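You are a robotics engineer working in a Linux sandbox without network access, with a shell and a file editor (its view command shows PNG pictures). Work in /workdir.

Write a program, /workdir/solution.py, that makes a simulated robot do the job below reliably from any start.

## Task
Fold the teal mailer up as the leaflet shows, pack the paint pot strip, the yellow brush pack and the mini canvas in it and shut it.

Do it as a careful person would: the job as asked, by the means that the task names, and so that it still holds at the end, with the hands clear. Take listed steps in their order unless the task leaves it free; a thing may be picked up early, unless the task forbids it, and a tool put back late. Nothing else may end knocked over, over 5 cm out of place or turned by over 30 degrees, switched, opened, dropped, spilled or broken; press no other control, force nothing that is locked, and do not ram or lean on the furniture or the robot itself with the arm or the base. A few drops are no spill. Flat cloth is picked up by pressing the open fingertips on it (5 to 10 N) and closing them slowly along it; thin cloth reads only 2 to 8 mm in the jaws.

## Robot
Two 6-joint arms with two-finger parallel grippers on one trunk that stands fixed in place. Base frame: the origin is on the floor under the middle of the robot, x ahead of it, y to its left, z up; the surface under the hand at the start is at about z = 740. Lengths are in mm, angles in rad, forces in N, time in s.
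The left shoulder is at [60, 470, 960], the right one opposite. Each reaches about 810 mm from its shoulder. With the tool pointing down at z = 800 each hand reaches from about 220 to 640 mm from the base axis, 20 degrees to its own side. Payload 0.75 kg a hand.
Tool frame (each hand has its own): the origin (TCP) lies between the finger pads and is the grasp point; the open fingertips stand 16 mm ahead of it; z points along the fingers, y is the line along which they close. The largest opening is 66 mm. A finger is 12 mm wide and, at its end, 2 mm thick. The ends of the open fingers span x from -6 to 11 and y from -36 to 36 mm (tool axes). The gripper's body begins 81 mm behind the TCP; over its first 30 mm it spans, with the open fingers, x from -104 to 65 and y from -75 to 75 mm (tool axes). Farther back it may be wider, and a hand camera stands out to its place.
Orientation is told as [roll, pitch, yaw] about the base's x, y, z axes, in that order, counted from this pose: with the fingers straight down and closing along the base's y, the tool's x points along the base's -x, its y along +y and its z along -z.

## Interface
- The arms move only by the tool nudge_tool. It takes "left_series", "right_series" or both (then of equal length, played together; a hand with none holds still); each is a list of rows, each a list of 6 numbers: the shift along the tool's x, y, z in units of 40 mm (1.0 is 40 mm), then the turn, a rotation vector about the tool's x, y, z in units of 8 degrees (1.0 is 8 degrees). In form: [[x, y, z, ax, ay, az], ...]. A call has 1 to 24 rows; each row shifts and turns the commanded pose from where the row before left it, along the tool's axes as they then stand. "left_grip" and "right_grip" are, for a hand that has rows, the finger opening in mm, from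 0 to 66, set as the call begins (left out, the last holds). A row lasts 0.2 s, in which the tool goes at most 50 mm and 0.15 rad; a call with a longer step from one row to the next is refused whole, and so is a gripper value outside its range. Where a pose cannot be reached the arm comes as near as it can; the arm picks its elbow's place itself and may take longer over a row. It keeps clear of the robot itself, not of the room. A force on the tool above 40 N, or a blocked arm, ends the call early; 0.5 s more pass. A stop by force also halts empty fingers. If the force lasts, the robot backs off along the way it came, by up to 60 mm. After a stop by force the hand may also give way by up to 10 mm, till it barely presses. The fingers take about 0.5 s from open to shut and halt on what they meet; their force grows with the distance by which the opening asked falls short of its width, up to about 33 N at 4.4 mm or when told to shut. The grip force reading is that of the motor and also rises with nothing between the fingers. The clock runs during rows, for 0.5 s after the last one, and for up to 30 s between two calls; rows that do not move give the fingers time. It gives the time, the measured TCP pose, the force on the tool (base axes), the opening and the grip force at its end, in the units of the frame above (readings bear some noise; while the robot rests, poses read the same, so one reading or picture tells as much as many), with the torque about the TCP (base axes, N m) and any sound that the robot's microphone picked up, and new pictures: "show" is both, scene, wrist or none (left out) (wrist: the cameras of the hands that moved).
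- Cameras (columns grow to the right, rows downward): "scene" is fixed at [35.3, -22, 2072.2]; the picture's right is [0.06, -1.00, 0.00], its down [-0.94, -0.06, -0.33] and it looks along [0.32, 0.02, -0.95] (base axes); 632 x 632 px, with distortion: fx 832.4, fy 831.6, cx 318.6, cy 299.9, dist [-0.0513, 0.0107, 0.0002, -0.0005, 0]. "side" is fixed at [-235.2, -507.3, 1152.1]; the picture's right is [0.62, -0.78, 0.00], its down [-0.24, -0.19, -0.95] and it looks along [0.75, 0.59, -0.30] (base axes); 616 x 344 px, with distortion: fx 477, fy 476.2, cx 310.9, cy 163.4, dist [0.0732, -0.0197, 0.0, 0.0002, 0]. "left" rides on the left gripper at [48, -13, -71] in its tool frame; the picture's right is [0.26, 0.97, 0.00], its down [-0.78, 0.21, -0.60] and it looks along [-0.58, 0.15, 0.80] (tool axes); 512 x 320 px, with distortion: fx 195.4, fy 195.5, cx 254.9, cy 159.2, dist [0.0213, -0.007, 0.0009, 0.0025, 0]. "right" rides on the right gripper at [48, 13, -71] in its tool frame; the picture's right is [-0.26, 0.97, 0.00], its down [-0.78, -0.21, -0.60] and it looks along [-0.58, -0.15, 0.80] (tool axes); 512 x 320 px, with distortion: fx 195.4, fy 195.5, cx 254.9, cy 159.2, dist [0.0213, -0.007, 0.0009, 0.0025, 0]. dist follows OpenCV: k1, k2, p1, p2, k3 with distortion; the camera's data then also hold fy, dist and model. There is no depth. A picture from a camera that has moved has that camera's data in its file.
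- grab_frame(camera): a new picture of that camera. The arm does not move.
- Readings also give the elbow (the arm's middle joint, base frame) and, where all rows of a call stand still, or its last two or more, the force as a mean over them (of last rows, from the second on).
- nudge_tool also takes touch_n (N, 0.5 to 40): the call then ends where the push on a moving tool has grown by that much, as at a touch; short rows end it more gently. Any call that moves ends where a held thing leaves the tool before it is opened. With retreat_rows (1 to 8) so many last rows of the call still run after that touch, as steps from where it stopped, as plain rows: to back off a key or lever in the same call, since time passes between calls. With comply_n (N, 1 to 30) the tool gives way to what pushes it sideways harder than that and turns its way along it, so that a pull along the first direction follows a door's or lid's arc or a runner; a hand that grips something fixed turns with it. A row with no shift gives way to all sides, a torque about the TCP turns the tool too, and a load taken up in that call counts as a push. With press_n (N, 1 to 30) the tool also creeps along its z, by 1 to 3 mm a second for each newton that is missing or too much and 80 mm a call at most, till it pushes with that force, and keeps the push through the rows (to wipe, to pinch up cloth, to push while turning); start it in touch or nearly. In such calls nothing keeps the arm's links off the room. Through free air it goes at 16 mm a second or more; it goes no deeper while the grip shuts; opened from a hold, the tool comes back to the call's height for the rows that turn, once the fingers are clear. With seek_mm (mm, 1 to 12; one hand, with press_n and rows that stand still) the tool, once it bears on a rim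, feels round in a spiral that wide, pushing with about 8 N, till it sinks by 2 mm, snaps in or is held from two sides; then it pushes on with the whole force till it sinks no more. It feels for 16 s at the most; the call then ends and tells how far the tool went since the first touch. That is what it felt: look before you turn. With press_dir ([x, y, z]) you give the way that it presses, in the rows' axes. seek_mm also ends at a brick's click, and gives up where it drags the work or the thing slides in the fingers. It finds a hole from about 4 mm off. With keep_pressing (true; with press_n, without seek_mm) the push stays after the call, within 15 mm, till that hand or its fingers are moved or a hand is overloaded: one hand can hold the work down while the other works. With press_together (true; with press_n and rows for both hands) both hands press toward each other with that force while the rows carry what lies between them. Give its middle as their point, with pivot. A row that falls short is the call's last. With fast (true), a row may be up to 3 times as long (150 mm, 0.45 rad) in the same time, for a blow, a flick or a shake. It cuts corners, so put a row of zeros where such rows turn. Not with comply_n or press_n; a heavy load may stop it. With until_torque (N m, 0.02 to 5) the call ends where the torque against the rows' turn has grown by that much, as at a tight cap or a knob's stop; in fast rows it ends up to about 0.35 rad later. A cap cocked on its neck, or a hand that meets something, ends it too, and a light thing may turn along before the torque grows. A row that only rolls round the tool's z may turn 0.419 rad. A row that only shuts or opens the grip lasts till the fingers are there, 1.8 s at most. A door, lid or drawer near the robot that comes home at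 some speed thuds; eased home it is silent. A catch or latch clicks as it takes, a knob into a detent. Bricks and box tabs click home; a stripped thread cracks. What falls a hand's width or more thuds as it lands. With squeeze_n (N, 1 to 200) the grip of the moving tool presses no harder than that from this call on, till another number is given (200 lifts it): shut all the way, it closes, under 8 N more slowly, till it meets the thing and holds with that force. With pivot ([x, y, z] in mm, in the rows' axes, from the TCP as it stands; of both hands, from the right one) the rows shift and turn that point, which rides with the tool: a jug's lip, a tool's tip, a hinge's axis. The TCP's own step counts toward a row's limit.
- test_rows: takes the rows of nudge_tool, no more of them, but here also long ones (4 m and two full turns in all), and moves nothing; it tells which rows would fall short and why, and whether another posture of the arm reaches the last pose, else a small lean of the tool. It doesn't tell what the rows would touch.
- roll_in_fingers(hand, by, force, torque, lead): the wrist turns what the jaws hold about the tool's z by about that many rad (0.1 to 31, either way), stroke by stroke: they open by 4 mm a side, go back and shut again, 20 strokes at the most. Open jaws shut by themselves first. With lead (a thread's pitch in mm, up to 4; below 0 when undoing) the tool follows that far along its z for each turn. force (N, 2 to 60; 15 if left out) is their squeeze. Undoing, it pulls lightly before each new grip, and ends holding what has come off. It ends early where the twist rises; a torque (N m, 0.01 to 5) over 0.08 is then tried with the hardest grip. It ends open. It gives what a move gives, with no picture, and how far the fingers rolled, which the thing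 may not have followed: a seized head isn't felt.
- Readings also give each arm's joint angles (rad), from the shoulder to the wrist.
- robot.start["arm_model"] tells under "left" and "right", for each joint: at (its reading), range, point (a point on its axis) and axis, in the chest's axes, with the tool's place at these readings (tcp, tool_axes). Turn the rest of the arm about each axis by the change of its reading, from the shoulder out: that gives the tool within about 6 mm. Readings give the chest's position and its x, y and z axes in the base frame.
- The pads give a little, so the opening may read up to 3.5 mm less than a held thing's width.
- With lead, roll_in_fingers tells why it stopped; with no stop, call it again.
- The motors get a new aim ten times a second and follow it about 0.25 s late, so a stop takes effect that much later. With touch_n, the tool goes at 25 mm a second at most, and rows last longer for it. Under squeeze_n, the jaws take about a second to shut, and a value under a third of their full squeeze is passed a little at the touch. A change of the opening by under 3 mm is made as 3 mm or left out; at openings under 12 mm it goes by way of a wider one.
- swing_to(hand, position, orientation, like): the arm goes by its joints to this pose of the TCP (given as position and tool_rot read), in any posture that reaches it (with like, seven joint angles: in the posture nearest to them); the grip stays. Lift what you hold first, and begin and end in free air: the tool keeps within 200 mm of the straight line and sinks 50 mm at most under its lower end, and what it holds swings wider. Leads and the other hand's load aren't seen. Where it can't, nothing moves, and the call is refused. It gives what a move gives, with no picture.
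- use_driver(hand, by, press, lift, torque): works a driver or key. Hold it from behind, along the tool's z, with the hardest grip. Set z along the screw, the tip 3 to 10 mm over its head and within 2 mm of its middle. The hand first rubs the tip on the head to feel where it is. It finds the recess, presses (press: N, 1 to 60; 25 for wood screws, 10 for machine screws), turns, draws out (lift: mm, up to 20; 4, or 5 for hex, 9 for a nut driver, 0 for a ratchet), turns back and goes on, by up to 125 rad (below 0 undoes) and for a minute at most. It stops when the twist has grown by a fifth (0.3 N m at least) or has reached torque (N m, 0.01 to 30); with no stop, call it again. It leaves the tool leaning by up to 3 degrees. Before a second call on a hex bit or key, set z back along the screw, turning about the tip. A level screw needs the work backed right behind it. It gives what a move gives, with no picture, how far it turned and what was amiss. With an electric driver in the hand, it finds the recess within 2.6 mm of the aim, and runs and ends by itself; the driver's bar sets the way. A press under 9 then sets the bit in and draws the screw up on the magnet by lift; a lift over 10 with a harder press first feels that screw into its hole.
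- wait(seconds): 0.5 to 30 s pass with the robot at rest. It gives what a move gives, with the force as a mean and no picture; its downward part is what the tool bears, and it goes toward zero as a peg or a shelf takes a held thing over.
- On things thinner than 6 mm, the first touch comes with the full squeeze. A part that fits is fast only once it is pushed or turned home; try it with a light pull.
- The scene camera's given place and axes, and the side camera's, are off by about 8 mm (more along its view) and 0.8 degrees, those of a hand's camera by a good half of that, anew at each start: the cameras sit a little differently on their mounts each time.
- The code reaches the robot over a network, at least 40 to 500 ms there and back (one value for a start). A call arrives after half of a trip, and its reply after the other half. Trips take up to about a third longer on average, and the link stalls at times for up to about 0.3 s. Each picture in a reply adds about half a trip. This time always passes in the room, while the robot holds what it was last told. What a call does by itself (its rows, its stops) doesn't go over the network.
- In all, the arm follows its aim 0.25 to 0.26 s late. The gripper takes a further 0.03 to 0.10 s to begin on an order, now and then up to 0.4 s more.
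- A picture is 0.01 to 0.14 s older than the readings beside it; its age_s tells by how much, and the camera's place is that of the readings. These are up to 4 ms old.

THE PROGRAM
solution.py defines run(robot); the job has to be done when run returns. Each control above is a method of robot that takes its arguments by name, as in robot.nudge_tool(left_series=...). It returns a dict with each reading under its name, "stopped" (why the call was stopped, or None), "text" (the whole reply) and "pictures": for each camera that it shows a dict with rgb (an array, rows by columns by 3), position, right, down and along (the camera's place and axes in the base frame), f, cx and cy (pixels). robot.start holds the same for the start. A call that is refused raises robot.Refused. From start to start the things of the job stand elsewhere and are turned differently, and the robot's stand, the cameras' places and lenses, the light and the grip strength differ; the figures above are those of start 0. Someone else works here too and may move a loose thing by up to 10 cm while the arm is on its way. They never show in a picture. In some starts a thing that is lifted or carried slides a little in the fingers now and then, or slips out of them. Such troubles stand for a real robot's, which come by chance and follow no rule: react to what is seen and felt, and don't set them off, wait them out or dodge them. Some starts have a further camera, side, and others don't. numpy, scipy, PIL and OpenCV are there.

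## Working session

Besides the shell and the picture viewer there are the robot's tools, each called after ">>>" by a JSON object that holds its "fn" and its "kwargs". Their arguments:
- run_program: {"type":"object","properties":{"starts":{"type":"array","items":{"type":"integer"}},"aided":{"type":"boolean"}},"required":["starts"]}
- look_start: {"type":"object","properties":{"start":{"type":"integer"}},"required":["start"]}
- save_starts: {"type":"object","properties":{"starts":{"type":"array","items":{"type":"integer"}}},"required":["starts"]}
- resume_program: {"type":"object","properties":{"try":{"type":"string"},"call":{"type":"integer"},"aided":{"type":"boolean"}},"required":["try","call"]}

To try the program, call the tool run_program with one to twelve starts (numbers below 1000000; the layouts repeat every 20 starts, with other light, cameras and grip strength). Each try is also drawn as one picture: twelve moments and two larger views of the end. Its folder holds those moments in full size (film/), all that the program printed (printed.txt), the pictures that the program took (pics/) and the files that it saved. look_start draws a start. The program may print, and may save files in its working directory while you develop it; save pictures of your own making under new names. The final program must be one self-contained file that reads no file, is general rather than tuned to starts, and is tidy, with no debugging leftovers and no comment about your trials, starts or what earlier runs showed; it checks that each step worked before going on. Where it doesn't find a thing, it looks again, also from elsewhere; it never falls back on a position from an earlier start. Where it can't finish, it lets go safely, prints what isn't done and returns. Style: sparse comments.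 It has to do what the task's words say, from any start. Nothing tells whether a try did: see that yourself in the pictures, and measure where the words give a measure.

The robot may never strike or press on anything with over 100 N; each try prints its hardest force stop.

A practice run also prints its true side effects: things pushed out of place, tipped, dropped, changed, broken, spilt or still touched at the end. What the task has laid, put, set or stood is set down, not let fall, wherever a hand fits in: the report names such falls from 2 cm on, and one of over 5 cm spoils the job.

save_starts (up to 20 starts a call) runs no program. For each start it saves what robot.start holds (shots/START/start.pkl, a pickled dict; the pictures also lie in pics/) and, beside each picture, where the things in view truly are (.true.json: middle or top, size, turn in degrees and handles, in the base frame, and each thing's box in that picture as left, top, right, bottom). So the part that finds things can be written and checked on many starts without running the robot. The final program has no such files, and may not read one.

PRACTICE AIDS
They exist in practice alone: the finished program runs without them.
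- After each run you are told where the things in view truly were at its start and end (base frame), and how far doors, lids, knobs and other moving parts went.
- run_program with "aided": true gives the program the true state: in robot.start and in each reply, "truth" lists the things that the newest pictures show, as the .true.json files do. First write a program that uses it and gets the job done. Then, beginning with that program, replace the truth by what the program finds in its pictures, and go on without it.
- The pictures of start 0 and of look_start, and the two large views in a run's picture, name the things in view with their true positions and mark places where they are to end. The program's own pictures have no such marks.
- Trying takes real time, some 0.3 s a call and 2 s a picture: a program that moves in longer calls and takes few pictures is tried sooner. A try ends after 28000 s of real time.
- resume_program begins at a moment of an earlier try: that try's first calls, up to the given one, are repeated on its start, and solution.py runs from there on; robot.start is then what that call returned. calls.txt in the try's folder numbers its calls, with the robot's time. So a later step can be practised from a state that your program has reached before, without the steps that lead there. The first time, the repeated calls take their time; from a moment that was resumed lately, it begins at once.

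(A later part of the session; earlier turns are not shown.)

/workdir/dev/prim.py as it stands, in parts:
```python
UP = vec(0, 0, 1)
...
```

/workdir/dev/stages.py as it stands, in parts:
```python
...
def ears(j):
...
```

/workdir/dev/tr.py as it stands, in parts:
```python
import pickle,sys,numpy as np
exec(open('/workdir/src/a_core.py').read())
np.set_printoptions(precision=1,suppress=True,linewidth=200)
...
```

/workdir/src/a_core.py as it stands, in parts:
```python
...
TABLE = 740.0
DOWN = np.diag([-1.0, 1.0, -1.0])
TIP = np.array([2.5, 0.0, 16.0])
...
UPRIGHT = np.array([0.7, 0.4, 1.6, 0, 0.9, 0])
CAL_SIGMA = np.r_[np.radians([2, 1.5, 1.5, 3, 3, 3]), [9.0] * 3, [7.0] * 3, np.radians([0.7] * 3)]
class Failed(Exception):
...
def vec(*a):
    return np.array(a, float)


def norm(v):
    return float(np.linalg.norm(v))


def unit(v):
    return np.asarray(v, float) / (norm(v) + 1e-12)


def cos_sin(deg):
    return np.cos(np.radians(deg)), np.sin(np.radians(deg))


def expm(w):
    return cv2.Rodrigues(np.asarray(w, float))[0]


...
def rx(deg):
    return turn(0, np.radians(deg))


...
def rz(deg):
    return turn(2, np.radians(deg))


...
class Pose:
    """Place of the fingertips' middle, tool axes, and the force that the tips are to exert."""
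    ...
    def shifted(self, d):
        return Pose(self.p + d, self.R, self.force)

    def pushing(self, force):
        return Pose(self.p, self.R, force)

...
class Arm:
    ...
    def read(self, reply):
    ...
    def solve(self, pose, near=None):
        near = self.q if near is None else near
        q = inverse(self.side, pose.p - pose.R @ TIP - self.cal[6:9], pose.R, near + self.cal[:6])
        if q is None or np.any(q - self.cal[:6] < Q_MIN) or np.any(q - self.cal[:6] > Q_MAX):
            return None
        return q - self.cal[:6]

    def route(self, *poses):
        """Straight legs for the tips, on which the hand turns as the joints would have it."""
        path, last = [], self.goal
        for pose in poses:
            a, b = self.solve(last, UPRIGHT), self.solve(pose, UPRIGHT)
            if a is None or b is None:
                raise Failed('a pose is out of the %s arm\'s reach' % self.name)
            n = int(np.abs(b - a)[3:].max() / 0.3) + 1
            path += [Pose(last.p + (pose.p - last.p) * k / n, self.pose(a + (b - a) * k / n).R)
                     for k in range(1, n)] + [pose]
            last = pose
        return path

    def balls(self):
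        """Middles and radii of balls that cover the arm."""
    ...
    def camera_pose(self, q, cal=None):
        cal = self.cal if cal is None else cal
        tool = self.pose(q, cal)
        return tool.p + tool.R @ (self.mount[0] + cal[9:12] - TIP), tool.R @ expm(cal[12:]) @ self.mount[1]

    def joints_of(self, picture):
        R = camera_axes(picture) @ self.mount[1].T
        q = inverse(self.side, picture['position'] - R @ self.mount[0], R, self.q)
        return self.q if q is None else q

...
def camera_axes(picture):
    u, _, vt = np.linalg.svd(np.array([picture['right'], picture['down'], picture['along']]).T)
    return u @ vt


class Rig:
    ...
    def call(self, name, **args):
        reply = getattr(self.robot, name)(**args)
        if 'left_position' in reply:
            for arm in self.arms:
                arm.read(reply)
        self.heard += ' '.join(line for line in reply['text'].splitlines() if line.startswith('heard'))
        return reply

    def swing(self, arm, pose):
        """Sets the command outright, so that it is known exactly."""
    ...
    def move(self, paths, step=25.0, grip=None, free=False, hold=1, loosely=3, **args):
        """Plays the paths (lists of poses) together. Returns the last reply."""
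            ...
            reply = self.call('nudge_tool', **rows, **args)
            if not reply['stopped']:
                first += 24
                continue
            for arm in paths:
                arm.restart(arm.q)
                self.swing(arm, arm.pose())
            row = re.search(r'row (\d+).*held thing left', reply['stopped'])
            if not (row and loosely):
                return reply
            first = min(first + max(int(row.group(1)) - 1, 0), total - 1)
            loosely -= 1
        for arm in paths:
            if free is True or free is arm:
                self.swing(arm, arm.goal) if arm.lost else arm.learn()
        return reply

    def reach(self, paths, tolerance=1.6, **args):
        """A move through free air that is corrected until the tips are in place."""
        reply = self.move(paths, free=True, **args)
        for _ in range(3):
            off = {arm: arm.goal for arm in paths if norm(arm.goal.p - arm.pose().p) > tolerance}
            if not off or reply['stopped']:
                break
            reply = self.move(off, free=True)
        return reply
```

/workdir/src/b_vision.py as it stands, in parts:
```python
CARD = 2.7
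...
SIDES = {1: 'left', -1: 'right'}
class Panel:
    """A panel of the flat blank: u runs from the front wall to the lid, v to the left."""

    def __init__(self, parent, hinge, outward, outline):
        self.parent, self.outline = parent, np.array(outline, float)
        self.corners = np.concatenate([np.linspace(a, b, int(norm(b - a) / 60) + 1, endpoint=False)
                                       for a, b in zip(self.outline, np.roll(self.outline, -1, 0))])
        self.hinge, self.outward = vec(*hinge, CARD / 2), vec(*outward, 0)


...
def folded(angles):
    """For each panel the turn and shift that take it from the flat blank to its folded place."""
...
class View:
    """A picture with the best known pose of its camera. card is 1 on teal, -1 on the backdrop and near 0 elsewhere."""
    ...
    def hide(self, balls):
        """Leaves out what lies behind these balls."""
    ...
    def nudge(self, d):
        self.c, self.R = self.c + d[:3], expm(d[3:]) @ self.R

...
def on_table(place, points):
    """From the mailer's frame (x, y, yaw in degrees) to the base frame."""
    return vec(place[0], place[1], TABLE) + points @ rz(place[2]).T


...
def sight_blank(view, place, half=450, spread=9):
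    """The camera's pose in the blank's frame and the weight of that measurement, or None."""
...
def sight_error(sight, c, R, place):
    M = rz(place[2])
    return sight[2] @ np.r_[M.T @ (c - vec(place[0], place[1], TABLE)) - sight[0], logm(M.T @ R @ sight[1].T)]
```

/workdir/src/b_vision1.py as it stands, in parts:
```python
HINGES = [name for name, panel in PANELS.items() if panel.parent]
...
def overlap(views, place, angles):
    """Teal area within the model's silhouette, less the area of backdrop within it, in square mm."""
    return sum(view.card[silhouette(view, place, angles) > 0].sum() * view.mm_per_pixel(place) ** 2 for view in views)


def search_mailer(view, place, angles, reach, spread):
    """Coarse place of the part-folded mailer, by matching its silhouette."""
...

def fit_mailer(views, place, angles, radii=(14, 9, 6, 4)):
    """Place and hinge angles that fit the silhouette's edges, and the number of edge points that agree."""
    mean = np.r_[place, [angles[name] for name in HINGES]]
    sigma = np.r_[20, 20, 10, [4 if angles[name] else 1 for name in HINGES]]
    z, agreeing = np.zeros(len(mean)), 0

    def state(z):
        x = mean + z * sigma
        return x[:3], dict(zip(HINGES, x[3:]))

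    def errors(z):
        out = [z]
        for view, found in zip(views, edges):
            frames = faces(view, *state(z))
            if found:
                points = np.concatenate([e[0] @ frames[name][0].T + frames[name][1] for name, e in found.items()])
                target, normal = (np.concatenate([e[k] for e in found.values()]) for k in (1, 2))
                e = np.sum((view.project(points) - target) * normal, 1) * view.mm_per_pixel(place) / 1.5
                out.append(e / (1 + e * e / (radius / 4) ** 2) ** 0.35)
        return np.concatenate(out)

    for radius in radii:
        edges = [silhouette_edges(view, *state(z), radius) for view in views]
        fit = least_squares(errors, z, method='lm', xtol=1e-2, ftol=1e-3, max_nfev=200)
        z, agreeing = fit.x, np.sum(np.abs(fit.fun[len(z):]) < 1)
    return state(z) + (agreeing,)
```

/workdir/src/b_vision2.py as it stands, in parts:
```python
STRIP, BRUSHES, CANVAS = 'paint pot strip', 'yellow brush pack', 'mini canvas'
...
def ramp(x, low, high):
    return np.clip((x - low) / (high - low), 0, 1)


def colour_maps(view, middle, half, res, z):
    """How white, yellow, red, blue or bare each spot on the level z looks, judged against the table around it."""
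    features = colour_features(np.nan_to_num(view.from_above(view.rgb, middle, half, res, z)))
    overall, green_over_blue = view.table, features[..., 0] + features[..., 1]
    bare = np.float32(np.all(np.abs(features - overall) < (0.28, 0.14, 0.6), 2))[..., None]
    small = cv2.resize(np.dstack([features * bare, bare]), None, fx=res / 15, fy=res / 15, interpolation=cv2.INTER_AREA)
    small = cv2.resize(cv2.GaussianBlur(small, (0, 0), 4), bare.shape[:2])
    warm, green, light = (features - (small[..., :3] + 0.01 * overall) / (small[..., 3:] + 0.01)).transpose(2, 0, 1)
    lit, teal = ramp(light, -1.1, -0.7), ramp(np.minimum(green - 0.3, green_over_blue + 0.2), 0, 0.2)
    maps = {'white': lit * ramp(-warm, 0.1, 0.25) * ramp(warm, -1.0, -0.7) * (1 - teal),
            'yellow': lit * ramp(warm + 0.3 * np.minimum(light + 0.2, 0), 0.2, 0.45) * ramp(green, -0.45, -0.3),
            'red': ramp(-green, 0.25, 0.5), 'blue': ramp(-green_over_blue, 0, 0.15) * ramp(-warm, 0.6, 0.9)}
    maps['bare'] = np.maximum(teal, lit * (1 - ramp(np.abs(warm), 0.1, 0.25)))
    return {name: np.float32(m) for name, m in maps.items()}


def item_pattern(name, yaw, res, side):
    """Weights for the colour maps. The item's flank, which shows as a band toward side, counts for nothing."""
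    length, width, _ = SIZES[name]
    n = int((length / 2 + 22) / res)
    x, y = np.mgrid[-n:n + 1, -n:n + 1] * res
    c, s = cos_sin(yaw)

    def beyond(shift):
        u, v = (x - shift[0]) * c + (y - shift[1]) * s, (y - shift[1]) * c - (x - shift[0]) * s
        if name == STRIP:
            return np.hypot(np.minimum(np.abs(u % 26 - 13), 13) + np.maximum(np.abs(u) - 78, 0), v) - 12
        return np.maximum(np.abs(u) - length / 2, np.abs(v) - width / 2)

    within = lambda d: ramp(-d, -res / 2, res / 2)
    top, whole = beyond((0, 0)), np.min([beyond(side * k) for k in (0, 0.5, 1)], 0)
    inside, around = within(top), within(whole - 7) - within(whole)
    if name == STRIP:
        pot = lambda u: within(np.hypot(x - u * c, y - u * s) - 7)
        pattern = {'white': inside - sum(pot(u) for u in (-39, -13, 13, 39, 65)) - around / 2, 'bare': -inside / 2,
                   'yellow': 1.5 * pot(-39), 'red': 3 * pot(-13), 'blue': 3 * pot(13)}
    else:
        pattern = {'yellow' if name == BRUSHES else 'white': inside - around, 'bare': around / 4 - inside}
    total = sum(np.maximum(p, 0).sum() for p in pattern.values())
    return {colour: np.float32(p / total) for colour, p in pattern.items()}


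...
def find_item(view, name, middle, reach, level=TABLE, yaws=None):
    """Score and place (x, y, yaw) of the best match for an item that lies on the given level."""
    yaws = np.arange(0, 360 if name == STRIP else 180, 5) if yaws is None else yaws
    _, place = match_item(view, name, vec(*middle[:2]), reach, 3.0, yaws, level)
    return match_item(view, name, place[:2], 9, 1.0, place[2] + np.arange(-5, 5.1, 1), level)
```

```bash
cd /workdir && mkdir -p old && cp -r src old/src_ctx && python3 - <<'E'
s=open('src/a_core.py').read()
s=s.replace("DOWN = np.diag","UP = np.array([0.0, 0.0, 1.0])\nLEVEL = np.array([1.0, 1.0, 0.0])\nDOWN = np.diag")
s=s.replace('''    def pushing(self, force):
''','''    def backed(self, distance):
        return self.shifted(-distance * self.R[:, 2])

    def pushing(self, force):
''')
s=s.replace('''    def pushing(self, force):''','''    def pushing(self, force=(0, 0, 0)):''')
s=s.replace('''            if not (row and loosely):
                return reply
''','''            if not (row and loosely):
                raise Failed(reply['stopped'])
''')
s=s.replace("if not off or reply['stopped']:","if not off:")
open('src/a_core.py','w').write(s)

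s=open('src/b_vision1.py').read()
s=s.replace('''def fit_mailer(views, place, angles, radii=(14, 9, 6, 4)):''','''def search_angles(views, place, angles, choices):
    """Tries each group's other angles, and takes them where the silhouette then fits clearly better."""
    def score(trial):
        return overlap(views, place, trial) - 4 * sum(abs(trial[name] - angles[name]) for name in HINGES)

    best, top = angles, score(angles)
    for group in choices + choices[:2]:
        for choice in group:
            trial = {**best, **choice}
            gain = score(trial) - top
            if gain > 200:
                best, top = trial, top + gain
    return best


def fit_mailer(views, place, angles, loose, radii=(14, 9, 6, 4)):''')
s=s.replace("[4 if angles[name] else 1 for name in HINGES]","[5 if name in loose else 0.7 for name in HINGES]")
open('src/b_vision1.py','w').write(s)

s=open('src/b_vision2.py').read()
s=s.replace("ramp(warm + 0.3 * np.minimum(light + 0.2, 0), 0.2, 0.45)","ramp(warm + 0.3 * np.minimum(light + 0.2, 0), 0.2, 0.5)")
s=s.replace("'red': ramp(-green, 0.25, 0.5), 'blue': ramp(-green_over_blue, 0, 0.15) * ramp(-warm, 0.6, 0.9)}","'red': dim * ramp(-green, 0.25, 0.5), 'blue': dim * ramp(-green_over_blue, 0, 0.15) * ramp(-warm, 0.6, 0.9)}")
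s=s.replace("    lit, teal = ramp(light, -1.1, -0.7), ramp(","    lit, dim = ramp(light, -1.1, -0.7), ramp(light, -1.7, -1.3)\n    teal = ramp(")
s=s.replace("(-39, -13, 13, 39, 65)) - around / 2","(-39, -13, 13, 39, 65)) - around")
s=s.replace("""        pattern = {'yellow' if name == BRUSHES else 'white': inside - around, 'bare': around / 4 - inside}""","""        pattern = {'yellow': inside - around} if name == BRUSHES else {'white': inside - 2.5 * around}
        pattern['bare'] = around / 4 - inside""")
open('src/b_vision2.py','w').write(s)
E
cat > src/c_job.py <<'E'


WALL_STATES = [(0, 0, 0), (12, 8, 8), (25, 20, 12), (40, 40, 30), (52, 58, 51), (65, 65, 65), (78, 75, 85),
               (90, 81, 98)]
RANGES = {'back wall': (0, 110), 'front wall': (0, 110), 'lid': (0, 90), 'tuck flap': (0, 90),
          **{side + ' lid wing': (0, 100) for side in SIDES.values()},
          **{side + end + ' ear': (-50, 90) for side in SIDES.values() for end in (' front', ' back')}}
LOOKOUTS = [(300, 380, 0), (480, 380, 0), (380, 280, 90), (430, 300, -70)]


def tool(lean_u=0, lean_v=0, spin=0):
    """Tool axes: the hand leans toward +u and +v by these angles, and is spun about its fingers."""
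    return expm(np.radians(vec(-lean_v, lean_u, 0))) @ rz(spin) @ DOWN


def hand(arm, lean_u=0, lean_out=0, spin=0):
    """The same, mirrored for the right hand."""
    return tool(lean_u, lean_out * arm.side, spin * arm.side)


def wall_angles(side, state):
    return {side + ' ' + part: angle for part, angle in zip(('outer wall', 'wall top', 'inner wall'), state)}


class Eyes(Rig):
    """Knows where the mailer is (place: x, y, yaw) and how far each of its creases is folded (angles)."""

    def __init__(self, robot):
        super().__init__(robot)
        self.scene_fix = np.zeros(6)
        self.place = None
        self.angles = dict.fromkeys(HINGES, 0.0)
        self.loose = set()

    def view_of(self, name, picture):
        if name == 'scene':
            view = View(picture, picture['position'], camera_axes(picture))
            view.nudge(self.scene_fix)
        else:
            arm = self.left if name == 'left' else self.right
            view = View(picture, *arm.camera_pose(arm.joints_of(picture)))
        for arm in self.arms:
            if arm.name != name:
                view.hide(arm.balls())
        return view

    def look(self, name):
        return self.view_of(name, self.call('grab_frame', camera=name)['pictures'][name])

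    def at(self, p, R, force=(0, 0, 0)):
        """A pose that is given in the mailer's frame."""
        M = rz(self.place[2])
        return Pose(on_table(self.place, vec(*p)), M @ R, M @ vec(*force))

    def local(self, p):
        return rz(-self.place[2]) @ (p - vec(*self.place[:2], TABLE))

    def tips(self, arm):
        return self.local(arm.pose().p)

    def parked(self, arm):
        return Pose((130, 190 * arm.side, 1000), hand(arm, spin=-70))

    def ready(self, arm):
        return Pose((self.place[0] - 70, self.place[1] + 300 * arm.side, TABLE + 170), hand(arm, 0, 22, -75))

    def calibrate(self):
        """Finds both arms' errors, the scene camera's and the blank's place from views of the blank."""
        stations = [(330, 170, 940, 0, 10, -20), (400, 130, 860, -20, 0, 20), (330, 150, 830, 10, 45, -70),
                    (430, 170, 850, 0, 20, -125), (340, 120, 820, 0, 0, -60), (340, 130, 820, -20, 0, 15),
                    (400, 140, 840, 15, 50, -20), (330, 130, 850, 20, 15, -100)]
        for arm in self.arms:
            self.swing(arm, self.parked(arm))
        for _ in range(3):
            before = self.sight_from_scene()
            self.place = before[1][3]
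            sights = []
            for x, y, z, *turns in stations:
                poses = {arm: Pose((x, y * arm.side, z), hand(arm, *turns)) for arm in self.arms}
                pictures = self.move(poses, step=35, free=True, hold=2, show='wrist')['pictures']
                for arm in self.arms:
                    sight = sight_blank(self.view_of(arm.name, pictures[arm.name]), self.place)
                    if sight is not None:
                        sights.append((arm, arm.joints_of(pictures[arm.name]), sight))
                self.solve_calibration(before, sights)
            self.move({arm: [arm.goal.shifted((0, 40 * arm.side, 100)), self.parked(arm)] for arm in self.arms},
                      step=35, free=True)
            after = self.sight_from_scene()
            still = norm(after[1][3] - self.place) < 9
            if still and min(sum(sight[0] is arm for sight in sights) for arm in self.arms) > 4:
                return
        raise Failed('the hand cameras could not be matched to the blank')

    def sight_from_scene(self):
        for _ in range(3):
            picture = self.call('grab_frame', camera='scene')['pictures']['scene']
            sight = sight_blank(self.view_of('scene', picture), vec(320, 0, 0), half=500, spread=66)
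            if sight is not None:
                return (picture['position'], camera_axes(picture)), sight
        raise Failed('no flat mailer in sight')

    def solve_calibration(self, scene, sights):
        sigma = np.r_[CAL_SIGMA, CAL_SIGMA, [10.0] * 3, np.radians([0.8] * 3), 100, 100, 20]
        mean = np.r_[np.zeros(36), self.place]
        (c, R), scene_sight = scene

        def errors(z):
            x = mean + z * sigma
            cal = {self.left: x[:15], self.right: x[15:30]}
            out = [sight_error(sight, *arm.camera_pose(q, cal[arm]), x[36:]) for arm, q, sight in sights]
            out = [e / (1 + e @ e / 40) ** 0.25 for e in out]
            return np.concatenate([z, sight_error(scene_sight, c + x[30:33], expm(x[33:36]) @ R, x[36:])] + out)

        now = np.r_[self.left.cal, self.right.cal, self.scene_fix, self.place]
        x = mean + least_squares(errors, (now - mean) / sigma, method='lm', xtol=1e-4, ftol=1e-4).x * sigma
        self.left.cal, self.right.cal, self.scene_fix, self.place = x[:15], x[15:30], x[30:36], x[36:]
        for arm in self.arms:
            arm.goal = arm.pose(arm.aim)

    def expect(self, angles):
        self.angles.update(angles)
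        self.loose.update(angles)

    def survey(self):
        """With both hands out of the way: the mailer's place and angles, from all three cameras."""
        for lift in (0, 50, 100):
            self.move({arm: arm.route(self.ready(arm).shifted(UP * lift)) for arm in self.arms}, step=35, free=True)
            views = [self.look(name) for name in ('scene', 'left', 'right')]
            found = search_mailer(views[0], self.place, self.angles, 200, 45)
            starts = [found] if norm(found - self.place) < 12 else [found, self.place]
            fits = [self.fit_from(views, place) for place in starts]
            place, angles, agreeing = max(fits, key=lambda fit: overlap(views, *fit[:2]))
            if agreeing > 120:
                self.place = place
                self.angles.update({name: angles[name] for name in self.loose})
                return
        raise Failed('the mailer is not to be seen')

    def fit_from(self, views, place):
        choices = [[{name: angle} for angle in range(low, high + 1, 10)]
                   for name, (low, high) in RANGES.items() if name in self.loose]
        choices += [[wall_angles(side, state) for state in WALL_STATES]
                    for side in SIDES.values() if side + ' outer wall' in self.loose]
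        place = fit_mailer(views, place, self.angles, self.loose, (14, 8))[0]
        return fit_mailer(views, place, search_angles(views, place, self.angles, choices), self.loose)

    def glance(self):
        """Follows a small shift of the mailer while the hands stay at work."""
        place, _, agreeing = fit_mailer([self.look('scene')], self.place, self.angles, self.loose)
        if agreeing > 80:
            self.place = place

    def locate(self, name):
        """An item's place (x, y, yaw), by the scene camera or else by those of the hands."""
        best = 0, None
        for lookout in [None] + LOOKOUTS:
            if lookout:
                x, y, spin = lookout
                poses = {arm: Pose((x, y * arm.side, 1000), hand(arm, spin=spin)) for arm in self.arms}
                self.move({arm: arm.route(poses[arm]) for arm in self.arms}, step=35, free=True)
            for camera in ('scene', 'left', 'right') if lookout else ('scene',):
                view = self.look(camera)
                best = max([best] + [find_item(view, name, (490, y), 282) for y in (280, -280)], key=lambda m: m[0])
            if best[0] > SURE[name]:
                break
        if best[0] < SURE[name] / 2:
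            raise Failed('the %s is not to be seen' % name)
        return best[1]
E
sed -i 's/^SIZES = .*/&\nSURE = {STRIP: 0.4, BRUSHES: 0.35, CANVAS: 0.5}/' src/b_vision2.py
cat > src/d_hands.py <<'E'


def on_panel(name, angles, u, v, z=CARD / 2):
    """A point of the flat blank in its folded place, and the axes of its panel."""
    R, t = folded(angles)[name]
    return R @ vec(u, v, z) + t, R


def touching(normal, R):
    """From the middle of the card to the middle of the shut fingertips that touch it on the side of normal."""
    return normal * (CARD / 2 + 2 * abs(normal @ R[:, 1]) + 6 * abs(normal @ R[:, 0]))


def jaw(R, way):
    """The direction in which the jaws open, on the side of way."""
    return R[:, 1] * np.sign(R[:, 1] @ way)


class Hands(Eyes):
    """Ways to hold the mailer and to move its panels. Paths give (point, tool axes, force) in the mailer's frame."""

    def other(self, arm):
        return self.right if arm is self.left else self.left

    def pause(self, seconds):
        self.call('wait', seconds=seconds)

    def press(self, arm, u, v, R, force, via=90):
        """Holds a flat panel down with the shut fingertips."""
        self.move({arm: arm.route(self.at((u, v, via), R))}, grip={arm: 0}, free=True)
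        self.reach({arm: self.at((u, v, 14), R)})
        self.move({arm: self.at((u, v, 3), R, -4 * UP)}, step=4)
        self.move({arm: self.at(self.tips(arm), R, -force * UP)}, step=4)

    def unpress(self, arm, lift=80):
        light = arm.goal.pushing()
        self.move({arm: [light, light.backed(12)]}, step=5, hold=0)
        self.move({arm: arm.goal.shifted(UP * lift)}, free=True)

    def clasp(self, arm, z=20):
        """Holds the mailer down by its front wall, after drawing it back to its place if it has strayed."""
        R = hand(arm, 0, 20, 90)
        grasp = lambda: self.at((-61.5, 50 * arm.side, z), R)
        self.reach({arm: arm.route(self.at((-62, 100 * arm.side, 130), R), grasp().backed(75))}, grip={arm: 44},
                   tolerance=3)
        self.reach({arm: grasp()}, step=12)
        self.pinch(arm, 'the front wall')
        if self.astray(BOX_PLACE, 25, 8):
            self.place = BOX_PLACE.copy()
            self.reach({arm: grasp()}, step=10)
            self.glance()
        self.move({arm: arm.pose().pushing(-15 * UP)}, step=4)

    def unclasp(self, arm):
        light = arm.goal.pushing()
        self.move({arm: light})
        self.move({arm: light}, grip={arm: 30}, hold=2)
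        self.move({arm: [light.backed(85), light.backed(110)]}, step=20, free=True)

    def pinch(self, arm, what):
        self.move({arm: arm.goal}, grip={arm: 0}, hold=4)
        if not 0.7 < arm.width < 6:
            raise Failed('%s is not between the fingers' % what)

    def astray(self, place, mm, degrees):
        return norm(self.place[:2] - place[:2]) > mm or abs(self.place[2] - place[2]) > degrees

    def braced(self, arm, poses):
        """Paths for both hands: where the other one holds the mailer, it pushes back against these poses."""
        holder = self.other(arm)
        held = holder.goal
        if held.force[2] > -8:
            return {arm: poses}

        def toward_holder(pose):
            push, way = pose.force * LEVEL, (held.p - pose.p) * LEVEL
            if push @ way <= 0:
                return pose
            across = np.cross(UP, push)
            return pose.pushing(pose.force + across * np.clip(0.7 * (across @ way) / (push @ way), -0.4, 0.4))

        poses = [toward_holder(pose) for pose in poses]
        return {arm: poses, holder: [held.pushing(held.force * UP - 0.55 * pose.force * LEVEL) for pose in poses]}

    def sweep(self, arm, path, stops, push=0.0, most=16, step=5, gain=0.4, before=0.0):
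        """Follows path(angle) from stop to stop, with a push along it that grows as the tips lag."""
        way = lambda t: unit(path(t + 0.5)[0] - path(t - 0.5)[0])
        for first, last in zip(stops, stops[1:]):
            n, poses = max(1, int(abs(last - first) / step)), []
            for t, extra in zip(np.linspace(first, last, n + 1)[1:], np.linspace(before, push, n + 1)[1:]):
                p, R, force = path(t)
                poses.append(self.at(p, R, force + way(t) * extra))
            self.move(self.braced(arm, poses), step=30, hold=0)
            lag = (path(last)[0] - self.tips(arm)) @ way(last)
            before, push = push, np.clip(push + gain * lag, 0, most)
        return before

    def ease(self, arm, path, stops, force=(0, 0, 0), step=5):
        """Goes back with a panel that springs back."""
        self.sweep(arm, lambda t: path(t)[:2] + (vec(*force),), stops, most=0, step=step)

    def peel(self, arm, hinge, outward, length, stops, force, spin, push):
        """Lifts a flat panel off the table by pushing a fingertip against its edge and up round the hinge."""
        hinge, outward = vec(*hinge, CARD / 2), vec(*outward, 0)
        R = tool(10 * outward[0], 10 * outward[1], spin * arm.side)
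        beside = -18 * jaw(R, outward)
        inward = lambda t: -(outward * cos_sin(t)[0] + UP * cos_sin(t)[1])
        edge = lambda t, beyond=0: hinge - (length + beyond) * inward(t) + beside
        for _ in range(3):
            start = edge(0)
            self.move({arm: arm.route(self.at(start + 7 * outward + 60 * UP, R))}, grip={arm: 36}, free=True)
            self.reach({arm: self.at(start + 7 * outward + 8 * UP, R)}, tolerance=2.5)
            self.move({arm: self.at(start + 6 * outward, R, -3 * UP)}, step=3)
            start[2] = self.tips(arm)[2]
            self.move(self.braced(arm, [self.at(start + 3 * outward, R, -3 * UP),
                                        self.at(start, R, -8 * outward - 3 * UP),
                                        self.at(start, R, -force * outward - (3 + 0.15 * force) * UP)]), step=2, hold=4)
            self.move(self.braced(arm, [self.at(start, R, -force * outward - 10 * UP)]), step=2)
            error = self.tips(arm) - edge(0)
            self.sweep(arm, lambda t: (edge(t) + error, R, inward(t) * force * np.interp(t, [30, 70], [1, 0.7])),
                       stops, push, step=3, gain=0.3)
            if norm((self.tips(arm) - beside - error - hinge) * (np.abs(outward) + UP)) > length - 8:
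                rest = stops[-1] / 2
                self.move(self.braced(arm, [self.at(edge(rest + 8) + error, R, 5 * inward(rest)),
                                            self.at(edge(rest, 2), R), self.at(edge(rest, 16), R),
                                            self.at(edge(rest, 24) + 10 * UP, R)]), step=6)
                return
            self.move(self.braced(arm, [arm.pose(), arm.pose().shifted(50 * UP)]), step=15)
        raise Failed('a panel could not be lifted off the table')

    def bear_down(self, arm, end, pose, top, beside=(0, 0, 0), follow=None):
        """Presses the front (end -1) or back wall over to the angle top, so that it comes to rest upright."""
        now = 140
        for k in range(9):
            t = min(top, now + 9)
            paths = self.braced(arm, [pose(t, np.clip(8 + 5 * (top - now), 0, 17 if k else 12))])
            paths.update(follow(t) if follow else {})
            self.move(paths, step=4, hold=4 if k == 0 else 10 if now < top - 6 else 3)
            u, _, z = self.tips(arm) - beside
            u, z = end * u - 61.5, z - CARD / 2
            now = np.degrees(np.arctan2(z, u) % (2 * np.pi) + np.arcsin(min(1, 2.15 / np.hypot(u, z))))
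            if now > top - 1.2:
                break
        self.move({arm: pose(top, 8)}, hold=0)
        self.pause(6)

    def let_go(self):
        """Takes all force off, opens the fingers a little and draws both hands out along them."""
        for distance in (0, 30, 70):
            for arm in self.arms:
                opening = min(66, arm.width + 14) if distance == 0 and arm.width > 0.7 else None
                for away in (arm.pose().backed(distance), arm.pose().shifted(UP * distance)):
                    try:
                        self.move({arm: away}, step=12, hold=2, grip=opening and {arm: opening}, squeeze_n=200)
                        break
                    except (Failed, self.robot.Refused):
                        continue
E
cat > src/e_fold.py <<'E'


BLANK_PLACE, BOX_PLACE = vec(327, -3, 0), vec(418, 10, 0)


def wing_pinch(arm, wall, wing, out=22):
    p, M = on_panel('left lid wing', {'back wall': wall, 'left lid wing': wing}, 168, 92 + out)
    return p, M @ rz(-10) @ hand(arm, 0, 90, 180)


def under_flap(arm, outer, top, inner, out):
    """A point under the inner wall, at a distance out from its hinge."""
    angles = wall_angles(arm.name, (outer, top, inner))
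    return on_panel(arm.name + ' inner wall', angles, -10, arm.side * (169.1 + out), -0.5)[0]


class Folder(Hands):
    """Folds the blank into an open tray."""

    def slide(self, to):
        """Slides the mailer by both side flaps."""
        def spot(arm, place):
            return on_table(place, vec(-10, 190 * arm.side, 4))

        def axes(arm):
            for lean in (3, 12, 21, 30, 39):
                R = hand(arm, -lean / 2 + 1.5, lean, -90)
                if all(arm.reaches(Pose(spot(arm, place), rz(place[2]) @ R)) for place in (self.place, to)):
                    break
            return R

        R = {arm: axes(arm) for arm in self.arms}
        over = lambda arm, z, force=0: self.at((-10, 190 * arm.side, z), R[arm], -force * UP)
        self.move({arm: arm.route(over(arm, 70)) for arm in self.arms}, grip=dict.fromkeys(self.arms, 0), free=True)
        self.reach({arm: over(arm, 13) for arm in self.arms})
        self.move({arm: over(arm, 4, 9) for arm in self.arms}, step=4)
        tips = {arm: self.tips(arm) for arm in self.arms}
        paths = {arm: [arm.pose()] for arm in self.arms}
        n = int(max(norm((to - self.place)[:2]), 2 * abs(to[2] - self.place[2])) / 10) + 2
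        for self.place in np.linspace(self.place, to, n + 1)[1:]:
            for arm, path in paths.items():
                pose = self.at(tips[arm], R[arm])
                path.append(pose.pushing(4 * unit(pose.p - path[-1].p) * LEVEL - 9 * UP))
        self.move({arm: path[1:] for arm, path in paths.items()}, step=10)
        self.move({arm: [self.at(tips[arm] + z * UP, R[arm]) for z in (0, 10)] for arm in self.arms}, step=5, hold=0)
        self.move({arm: arm.goal.shifted(70 * UP) for arm in self.arms}, free=True)

    def fold_back_wall(self):
        """The left hand lifts the lid's wing, and by it swings lid and back wall over toward the robot."""
        left, right = self.arms
        wall, wing = self.angles['back wall'], self.angles['left lid wing']
        if wall < 15 and wing < 30:
            self.loose.add('left lid wing')
            self.press(right, 165, -50, hand(right, -15, 25, -20), 20)
            self.peel(left, (180, 92), (0, 1), 49.5, [0, 15, 35, 55, 78], force=8, spin=0, push=2)
            self.move({left: left.goal.shifted(40 * UP)}, free=True)
            self.unpress(right)
            wing = 41
            self.expect({'left lid wing': wing})
            self.glance()
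        self.reach({left: left.route(self.at(*wing_pinch(left, wall, wing, 110)))
                    + [self.at(*wing_pinch(left, wall, wing, 58))]}, grip={left: 26})
        self.reach({left: self.at(*wing_pinch(left, wall, wing))}, step=8)
        self.pinch(left, 'the lid\'s wing')
        self.press(right, -15, 20, hand(right, -20, 15, -90), 21)

        def path(t):
            p, R = wing_pinch(left, t, np.interp(t, [0, 30, 60, 90, 120, 150, 165], [41, 36, 20, 0, -20, -28, -30]))
            return p, R, -vec(cos_sin(t)[0], 0, cos_sin(t)[1]) * np.interp(t, [0, 60, 98, 120, 160], [0, 2, 13, 9, 0])

        self.expect({'back wall': 55, 'left lid wing': 4})
        push = self.sweep(left, path, [min(wall, 90)] + [t for t in (15, 30, 45, 60, 80) if t > wall + 5] + [98], 2)
        if left.width < 0.7:
            raise Failed('the lid\'s wing has slipped from the fingers')
        self.unpress(right, 10)
        self.move({right: [right.goal.shifted((-40, -80, 40)), self.at((-80, -240, 170), hand(right, -10, 15, -90))]},
                  free=True)
        self.sweep(left, path, [98, 115, 130, 146], push, before=push)
        self.expect({'back wall': 90, 'left back ear': -42, 'right back ear': -42})
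        R = hand(right, 5, 15, -20)
        on_wall = lambda t, force=0: self.at(on_panel('back wall', {'back wall': t}, 109.5, -20, -0.8)[0], R, -force * UP)
        self.move({right: right.route(self.at((0, -180, 170), R))}, free=True)
        self.reach({right: right.route(on_wall(132).shifted(50 * UP)) + [on_wall(132)]}, tolerance=2.5)
        self.bear_down(right, 1, on_wall, 162, follow=lambda t: {left: self.at(*path(t)[:2])})
        self.move({right: [on_wall(140), on_wall(140).shifted(40 * UP), self.at((0, -180, 150), R),
                           self.at((-60, -240, 150), R)]}, step=15)
        self.ease(left, path, [162, 120, 86], -4 * UP)
        self.move({left: left.goal.pushing()}, grip={left: 60}, hold=3)
        self.move({left: left.goal.shifted((0, 70, 30))}, step=10)

    def fold_front_wall(self):
        """The left hand lifts the front wall and pushes it over in the crook of its open jaws."""
        left, right = self.arms
        self.move({left: left.route(self.at((-100, 60, 130), hand(left, -5, 5, -90))),
                   right: right.route(self.at((-10, -170, 100), hand(right, 0, 25, 0)))}, grip={left: 36}, free=True)
        self.press(right, 20, -128, hand(right, 0, 29, 0), 19, via=50)
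        self.loose.add('front wall')
        if self.angles['front wall'] < 22:
            self.peel(left, (-61.5, -82), (-1, 0), 58.5, [0, 10, 25, 42, 60], force=16, spin=-90, push=3)
            begin = 25
        else:
            begin = min(self.angles['front wall'] - 5, 70)

        def axes(t):
            R = hand(left, np.interp(t, [95, 140], [-13, -28]), 20, -90)
            return R, 18 * jaw(R, vec(1, 0, 0))

        def path(t):
            (c, s), (R, beside) = cos_sin(t), axes(t)
            along = vec(-c, 0, s)
            p = vec(-61.5, -66, CARD / 2) + beside - 2.15 * vec(s, 0, c)
            p += 58.5 * along + vec(3.4, 0, -12.6) if t < 75 else 46 * along
            return p, R, -along * np.interp(t, [15, 28, 60, 90, 130], [0, 7, 6, 3, 0])

        p, R, _ = path(begin)
        above = [] if begin == 25 else left.route(self.at(p + vec(-14, 0, 60), R))
        self.reach({left: above + [self.at(p + vec(-14, 0, 12), R), self.at(p + vec(-8, 0, 0), R)]}, step=10)
        self.expect({'front wall': 92, 'left front ear': -38, 'right front ear': -38})
        self.sweep(left, path, [begin] + [t for t in (40, 57, 75, 95, 115, 140) if t > begin + 4], 4)
        self.bear_down(left, -1, lambda t, force: self.at(*path(t)[:2], -force * UP), 159, axes(150)[1])
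        self.ease(left, path, [159, 82])
        self.move({left: [left.goal.shifted((-10, 0, 5)), left.goal.shifted((-15, 20, 70))]}, step=10)
        self.unpress(right)

    def fold_ears(self, arm):
        self.clasp(self.other(arm))
        for end, wall in ((-1, 'front'), (1, 'back')):
            name = '%s %s ear' % (arm.name, wall)

            def path(t):
                R = hand(arm, end * np.interp(t, [20, 100], [6, -13]), np.interp(t, [40, 100], [47, 55]),
                         np.interp(t, [-58, 0], [-76 if end < 0 else -90, -90]))
                p, M = on_panel(name, {wall + ' wall': 90, name: max(t, 0)}, end * np.interp(t, [-10, 60, 100], [71, 84, 82]),
                                arm.side * np.interp(t, [30, 80], [149, 144]))
                return p + touching(-M[:, 2], R) + vec(-end, 0.38 * arm.side, 0) * min(t, 0), R, np.zeros(3)

            if self.angles[name] < EAR_IN:
                start = self.at(*path(-58))
                self.reach({arm: arm.route(start.backed(60).shifted(30 * UP)) + [start]}, grip={arm: 0}, tolerance=3)
                self.expect({name: 82})
                self.sweep(arm, path, [-58, -10, 25, 60, 100, 130, 140], 2, most=5, step=6)
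                self.pause(4)
                self.ease(arm, path, [140, 68], step=10)
                self.move({arm: arm.goal.backed(70)}, free=True)
        self.unclasp(self.other(arm))

    def fold_side_wall(self, arm):
        self.clasp(self.other(arm))
        sprung = self.angles[arm.name + ' outer wall'] > 33
        self.expect(wall_angles(arm.name, WALL_STATES[4]))
        self.raise_sprung_wall(arm) if sprung else self.roll_flap(arm)
        if self.seat_wall(arm):
            self.expect(wall_angles(arm.name, WALL_STATES[-1]))
            self.expect({arm.name + end + ' ear': 90 for end in (' front', ' back')})
        self.unclasp(self.other(arm))

    def outer_finger(self, arm, p, opening, lean_u, lean_out, force=0):
        R = hand(arm, lean_u, lean_out, 0)
        return self.at(p + jaw(R, vec(0, arm.side, 0)) * (opening / 2 + 2), R, (0, -force * arm.side, 0))

    def roll_flap(self, arm):
        """The holder tips the mailer, the other hand scoops under the side flap and rolls it over the ears."""
        holder, s = self.other(arm), arm.side
        held = holder.goal
        scoop = lambda v, z: self.outer_finger(arm, vec(-10, v * s, z), 0, 0, 46)
        self.reach({arm: arm.route(scoop(250, 50)) + [scoop(243, 13)]}, grip={arm: 0}, tolerance=2.5)
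        M, pivot = rz(self.place[2]) @ rx(6.5 * s) @ rz(-self.place[2]), on_table(self.place, vec(0, -103 * s, 0))
        self.move({holder: [held.pushing(), Pose(pivot + M @ (held.p - pivot) + 3.25 * UP, M @ held.R)]}, step=4, hold=2)
        self.move({arm: scoop(212, 14)}, step=5)
        self.move({arm: [self.outer_finger(arm, under_flap(arm, 12, 6, 6, 44), 0, -2, 44),
                         self.outer_finger(arm, under_flap(arm, 16, 7, 7, 42), 0, -3, 43)],
                   holder: [held.pushing(), held]}, step=5)
        legs = [(0, [(30, 10, 10, 38, -6, 40), (45, 10, 10, 35, -10, 34), (62, 10, 10, 35, -15, 26),
                     (80, 12, 12, 35, -20, 18), (90, 18, 14, 35, -22, 14)]),
                (50, [(91, 40, 14, 36, -22, 6)]), (64, [(91, 62, 14, 38, -22, 0)]), (64, [(91, 84, 16, 42, -22, 0)])]
        for opening, keys in legs:
            poses = [self.outer_finger(arm, under_flap(arm, *key[:4]), opening, *key[4:], 1.5) for key in keys]
            self.move(self.braced(arm, poses), grip={arm: opening}, step=7)

    def raise_sprung_wall(self, arm):
        """The open jaws come round a half rolled wall from outside and stand it up."""
        def pose(outer, out, lean_u, lean_out, force):
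            p = on_panel(arm.name + ' outer wall', {arm.name + ' outer wall': outer}, -10, arm.side * (103.2 + out), 0)[0]
            R = hand(arm, lean_u, lean_out, 0)
            return self.at(p - 33 * jaw(R, vec(0, arm.side, 0)), R, (0, -force * arm.side, 0))

        start = pose(36, 48, -8, 52, 0)
        self.reach({arm: arm.route(start.backed(70)) + [start]}, grip={arm: 66}, tolerance=2.5)
        for key in ((55, 48, -12, 42, 1), (72, 48, -18, 26, 2), (86, 50, -22, 10, 2), (90, 52, -22, 0, 2)):
            self.move(self.braced(arm, [pose(*key)]), step=6)

    def seat_wall(self, arm):
        """Closes the jaws on the rolled wall and draws it down till its tabs click into the floor."""
        def astride(opening, z, lean=0, force=2):
            v = arm.side * (105.5 - max(opening, 10) / 2)
            return self.at((-8, v, z), hand(arm, -22, lean, 0), -force * UP)

        R, self.heard = hand(arm, -22, 0, 0), ''
        for opening, z in ((56, 46), (47, 33), (38, 23), (30, 17)):
            self.move({arm: astride(opening, z)}, grip={arm: opening}, step=6)
        self.move({arm: astride(18, 17)}, grip={arm: 0}, step=6, hold=3)
        for _ in range(3):
            self.move({arm: astride(arm.width - 3, 18, 13, -3)}, step=3, hold=2)
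            self.move({arm: astride(arm.width, 18, 0, 0)}, step=3)
            if arm.width < 12:
                break
        shut = 5 < arm.width < 14
        self.move({arm: self.at(self.tips(arm), R, -22 * UP)}, grip={arm: 0}, squeeze_n=14, step=3, hold=4)
        self.move({arm: arm.pose()})
        v = self.tips(arm)[1]
        self.move({arm: arm.goal}, grip={arm: 30}, hold=3, squeeze_n=200)
        self.move({arm: [self.at((-8, v, 30), R), self.at((-28, v, 100), R)]}, step=10)
        if shut and 'click' not in self.heard:
            R = hand(arm, -15, 10, -90)
            top = lambda z, force=0: self.at((-3, v, z), R, -force * UP)
            self.reach({arm: arm.route(self.at((-25, v, 110), R)) + [top(76)]}, grip={arm: 0})
            self.move({arm: [top(64, 6), top(63, 21)]}, step=4, hold=4)
            self.move({arm: [top(66), self.at((-25, v + 10 * arm.side, 120), R)]}, step=8)
        return shut
E
sed -i 's/^BLANK_PLACE, BOX_PLACE = .*/&\nEAR_IN = 62/' src/e_fold.py
python3 - <<'E'
s=open('/workdir/src/a_core.py').read()
s=s.replace('''    def route(self''','''    def reaches(self, pose):
        """Whether a pose lies well within the joints' ranges."""
        q = self.solve(pose, UPRIGHT)
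        return q is not None and q[2] > 0.68 and abs(q[5]) < 2.85

    def route(self''')
open('/workdir/src/a_core.py','w').write(s)
E
```

```text
(no output)
```

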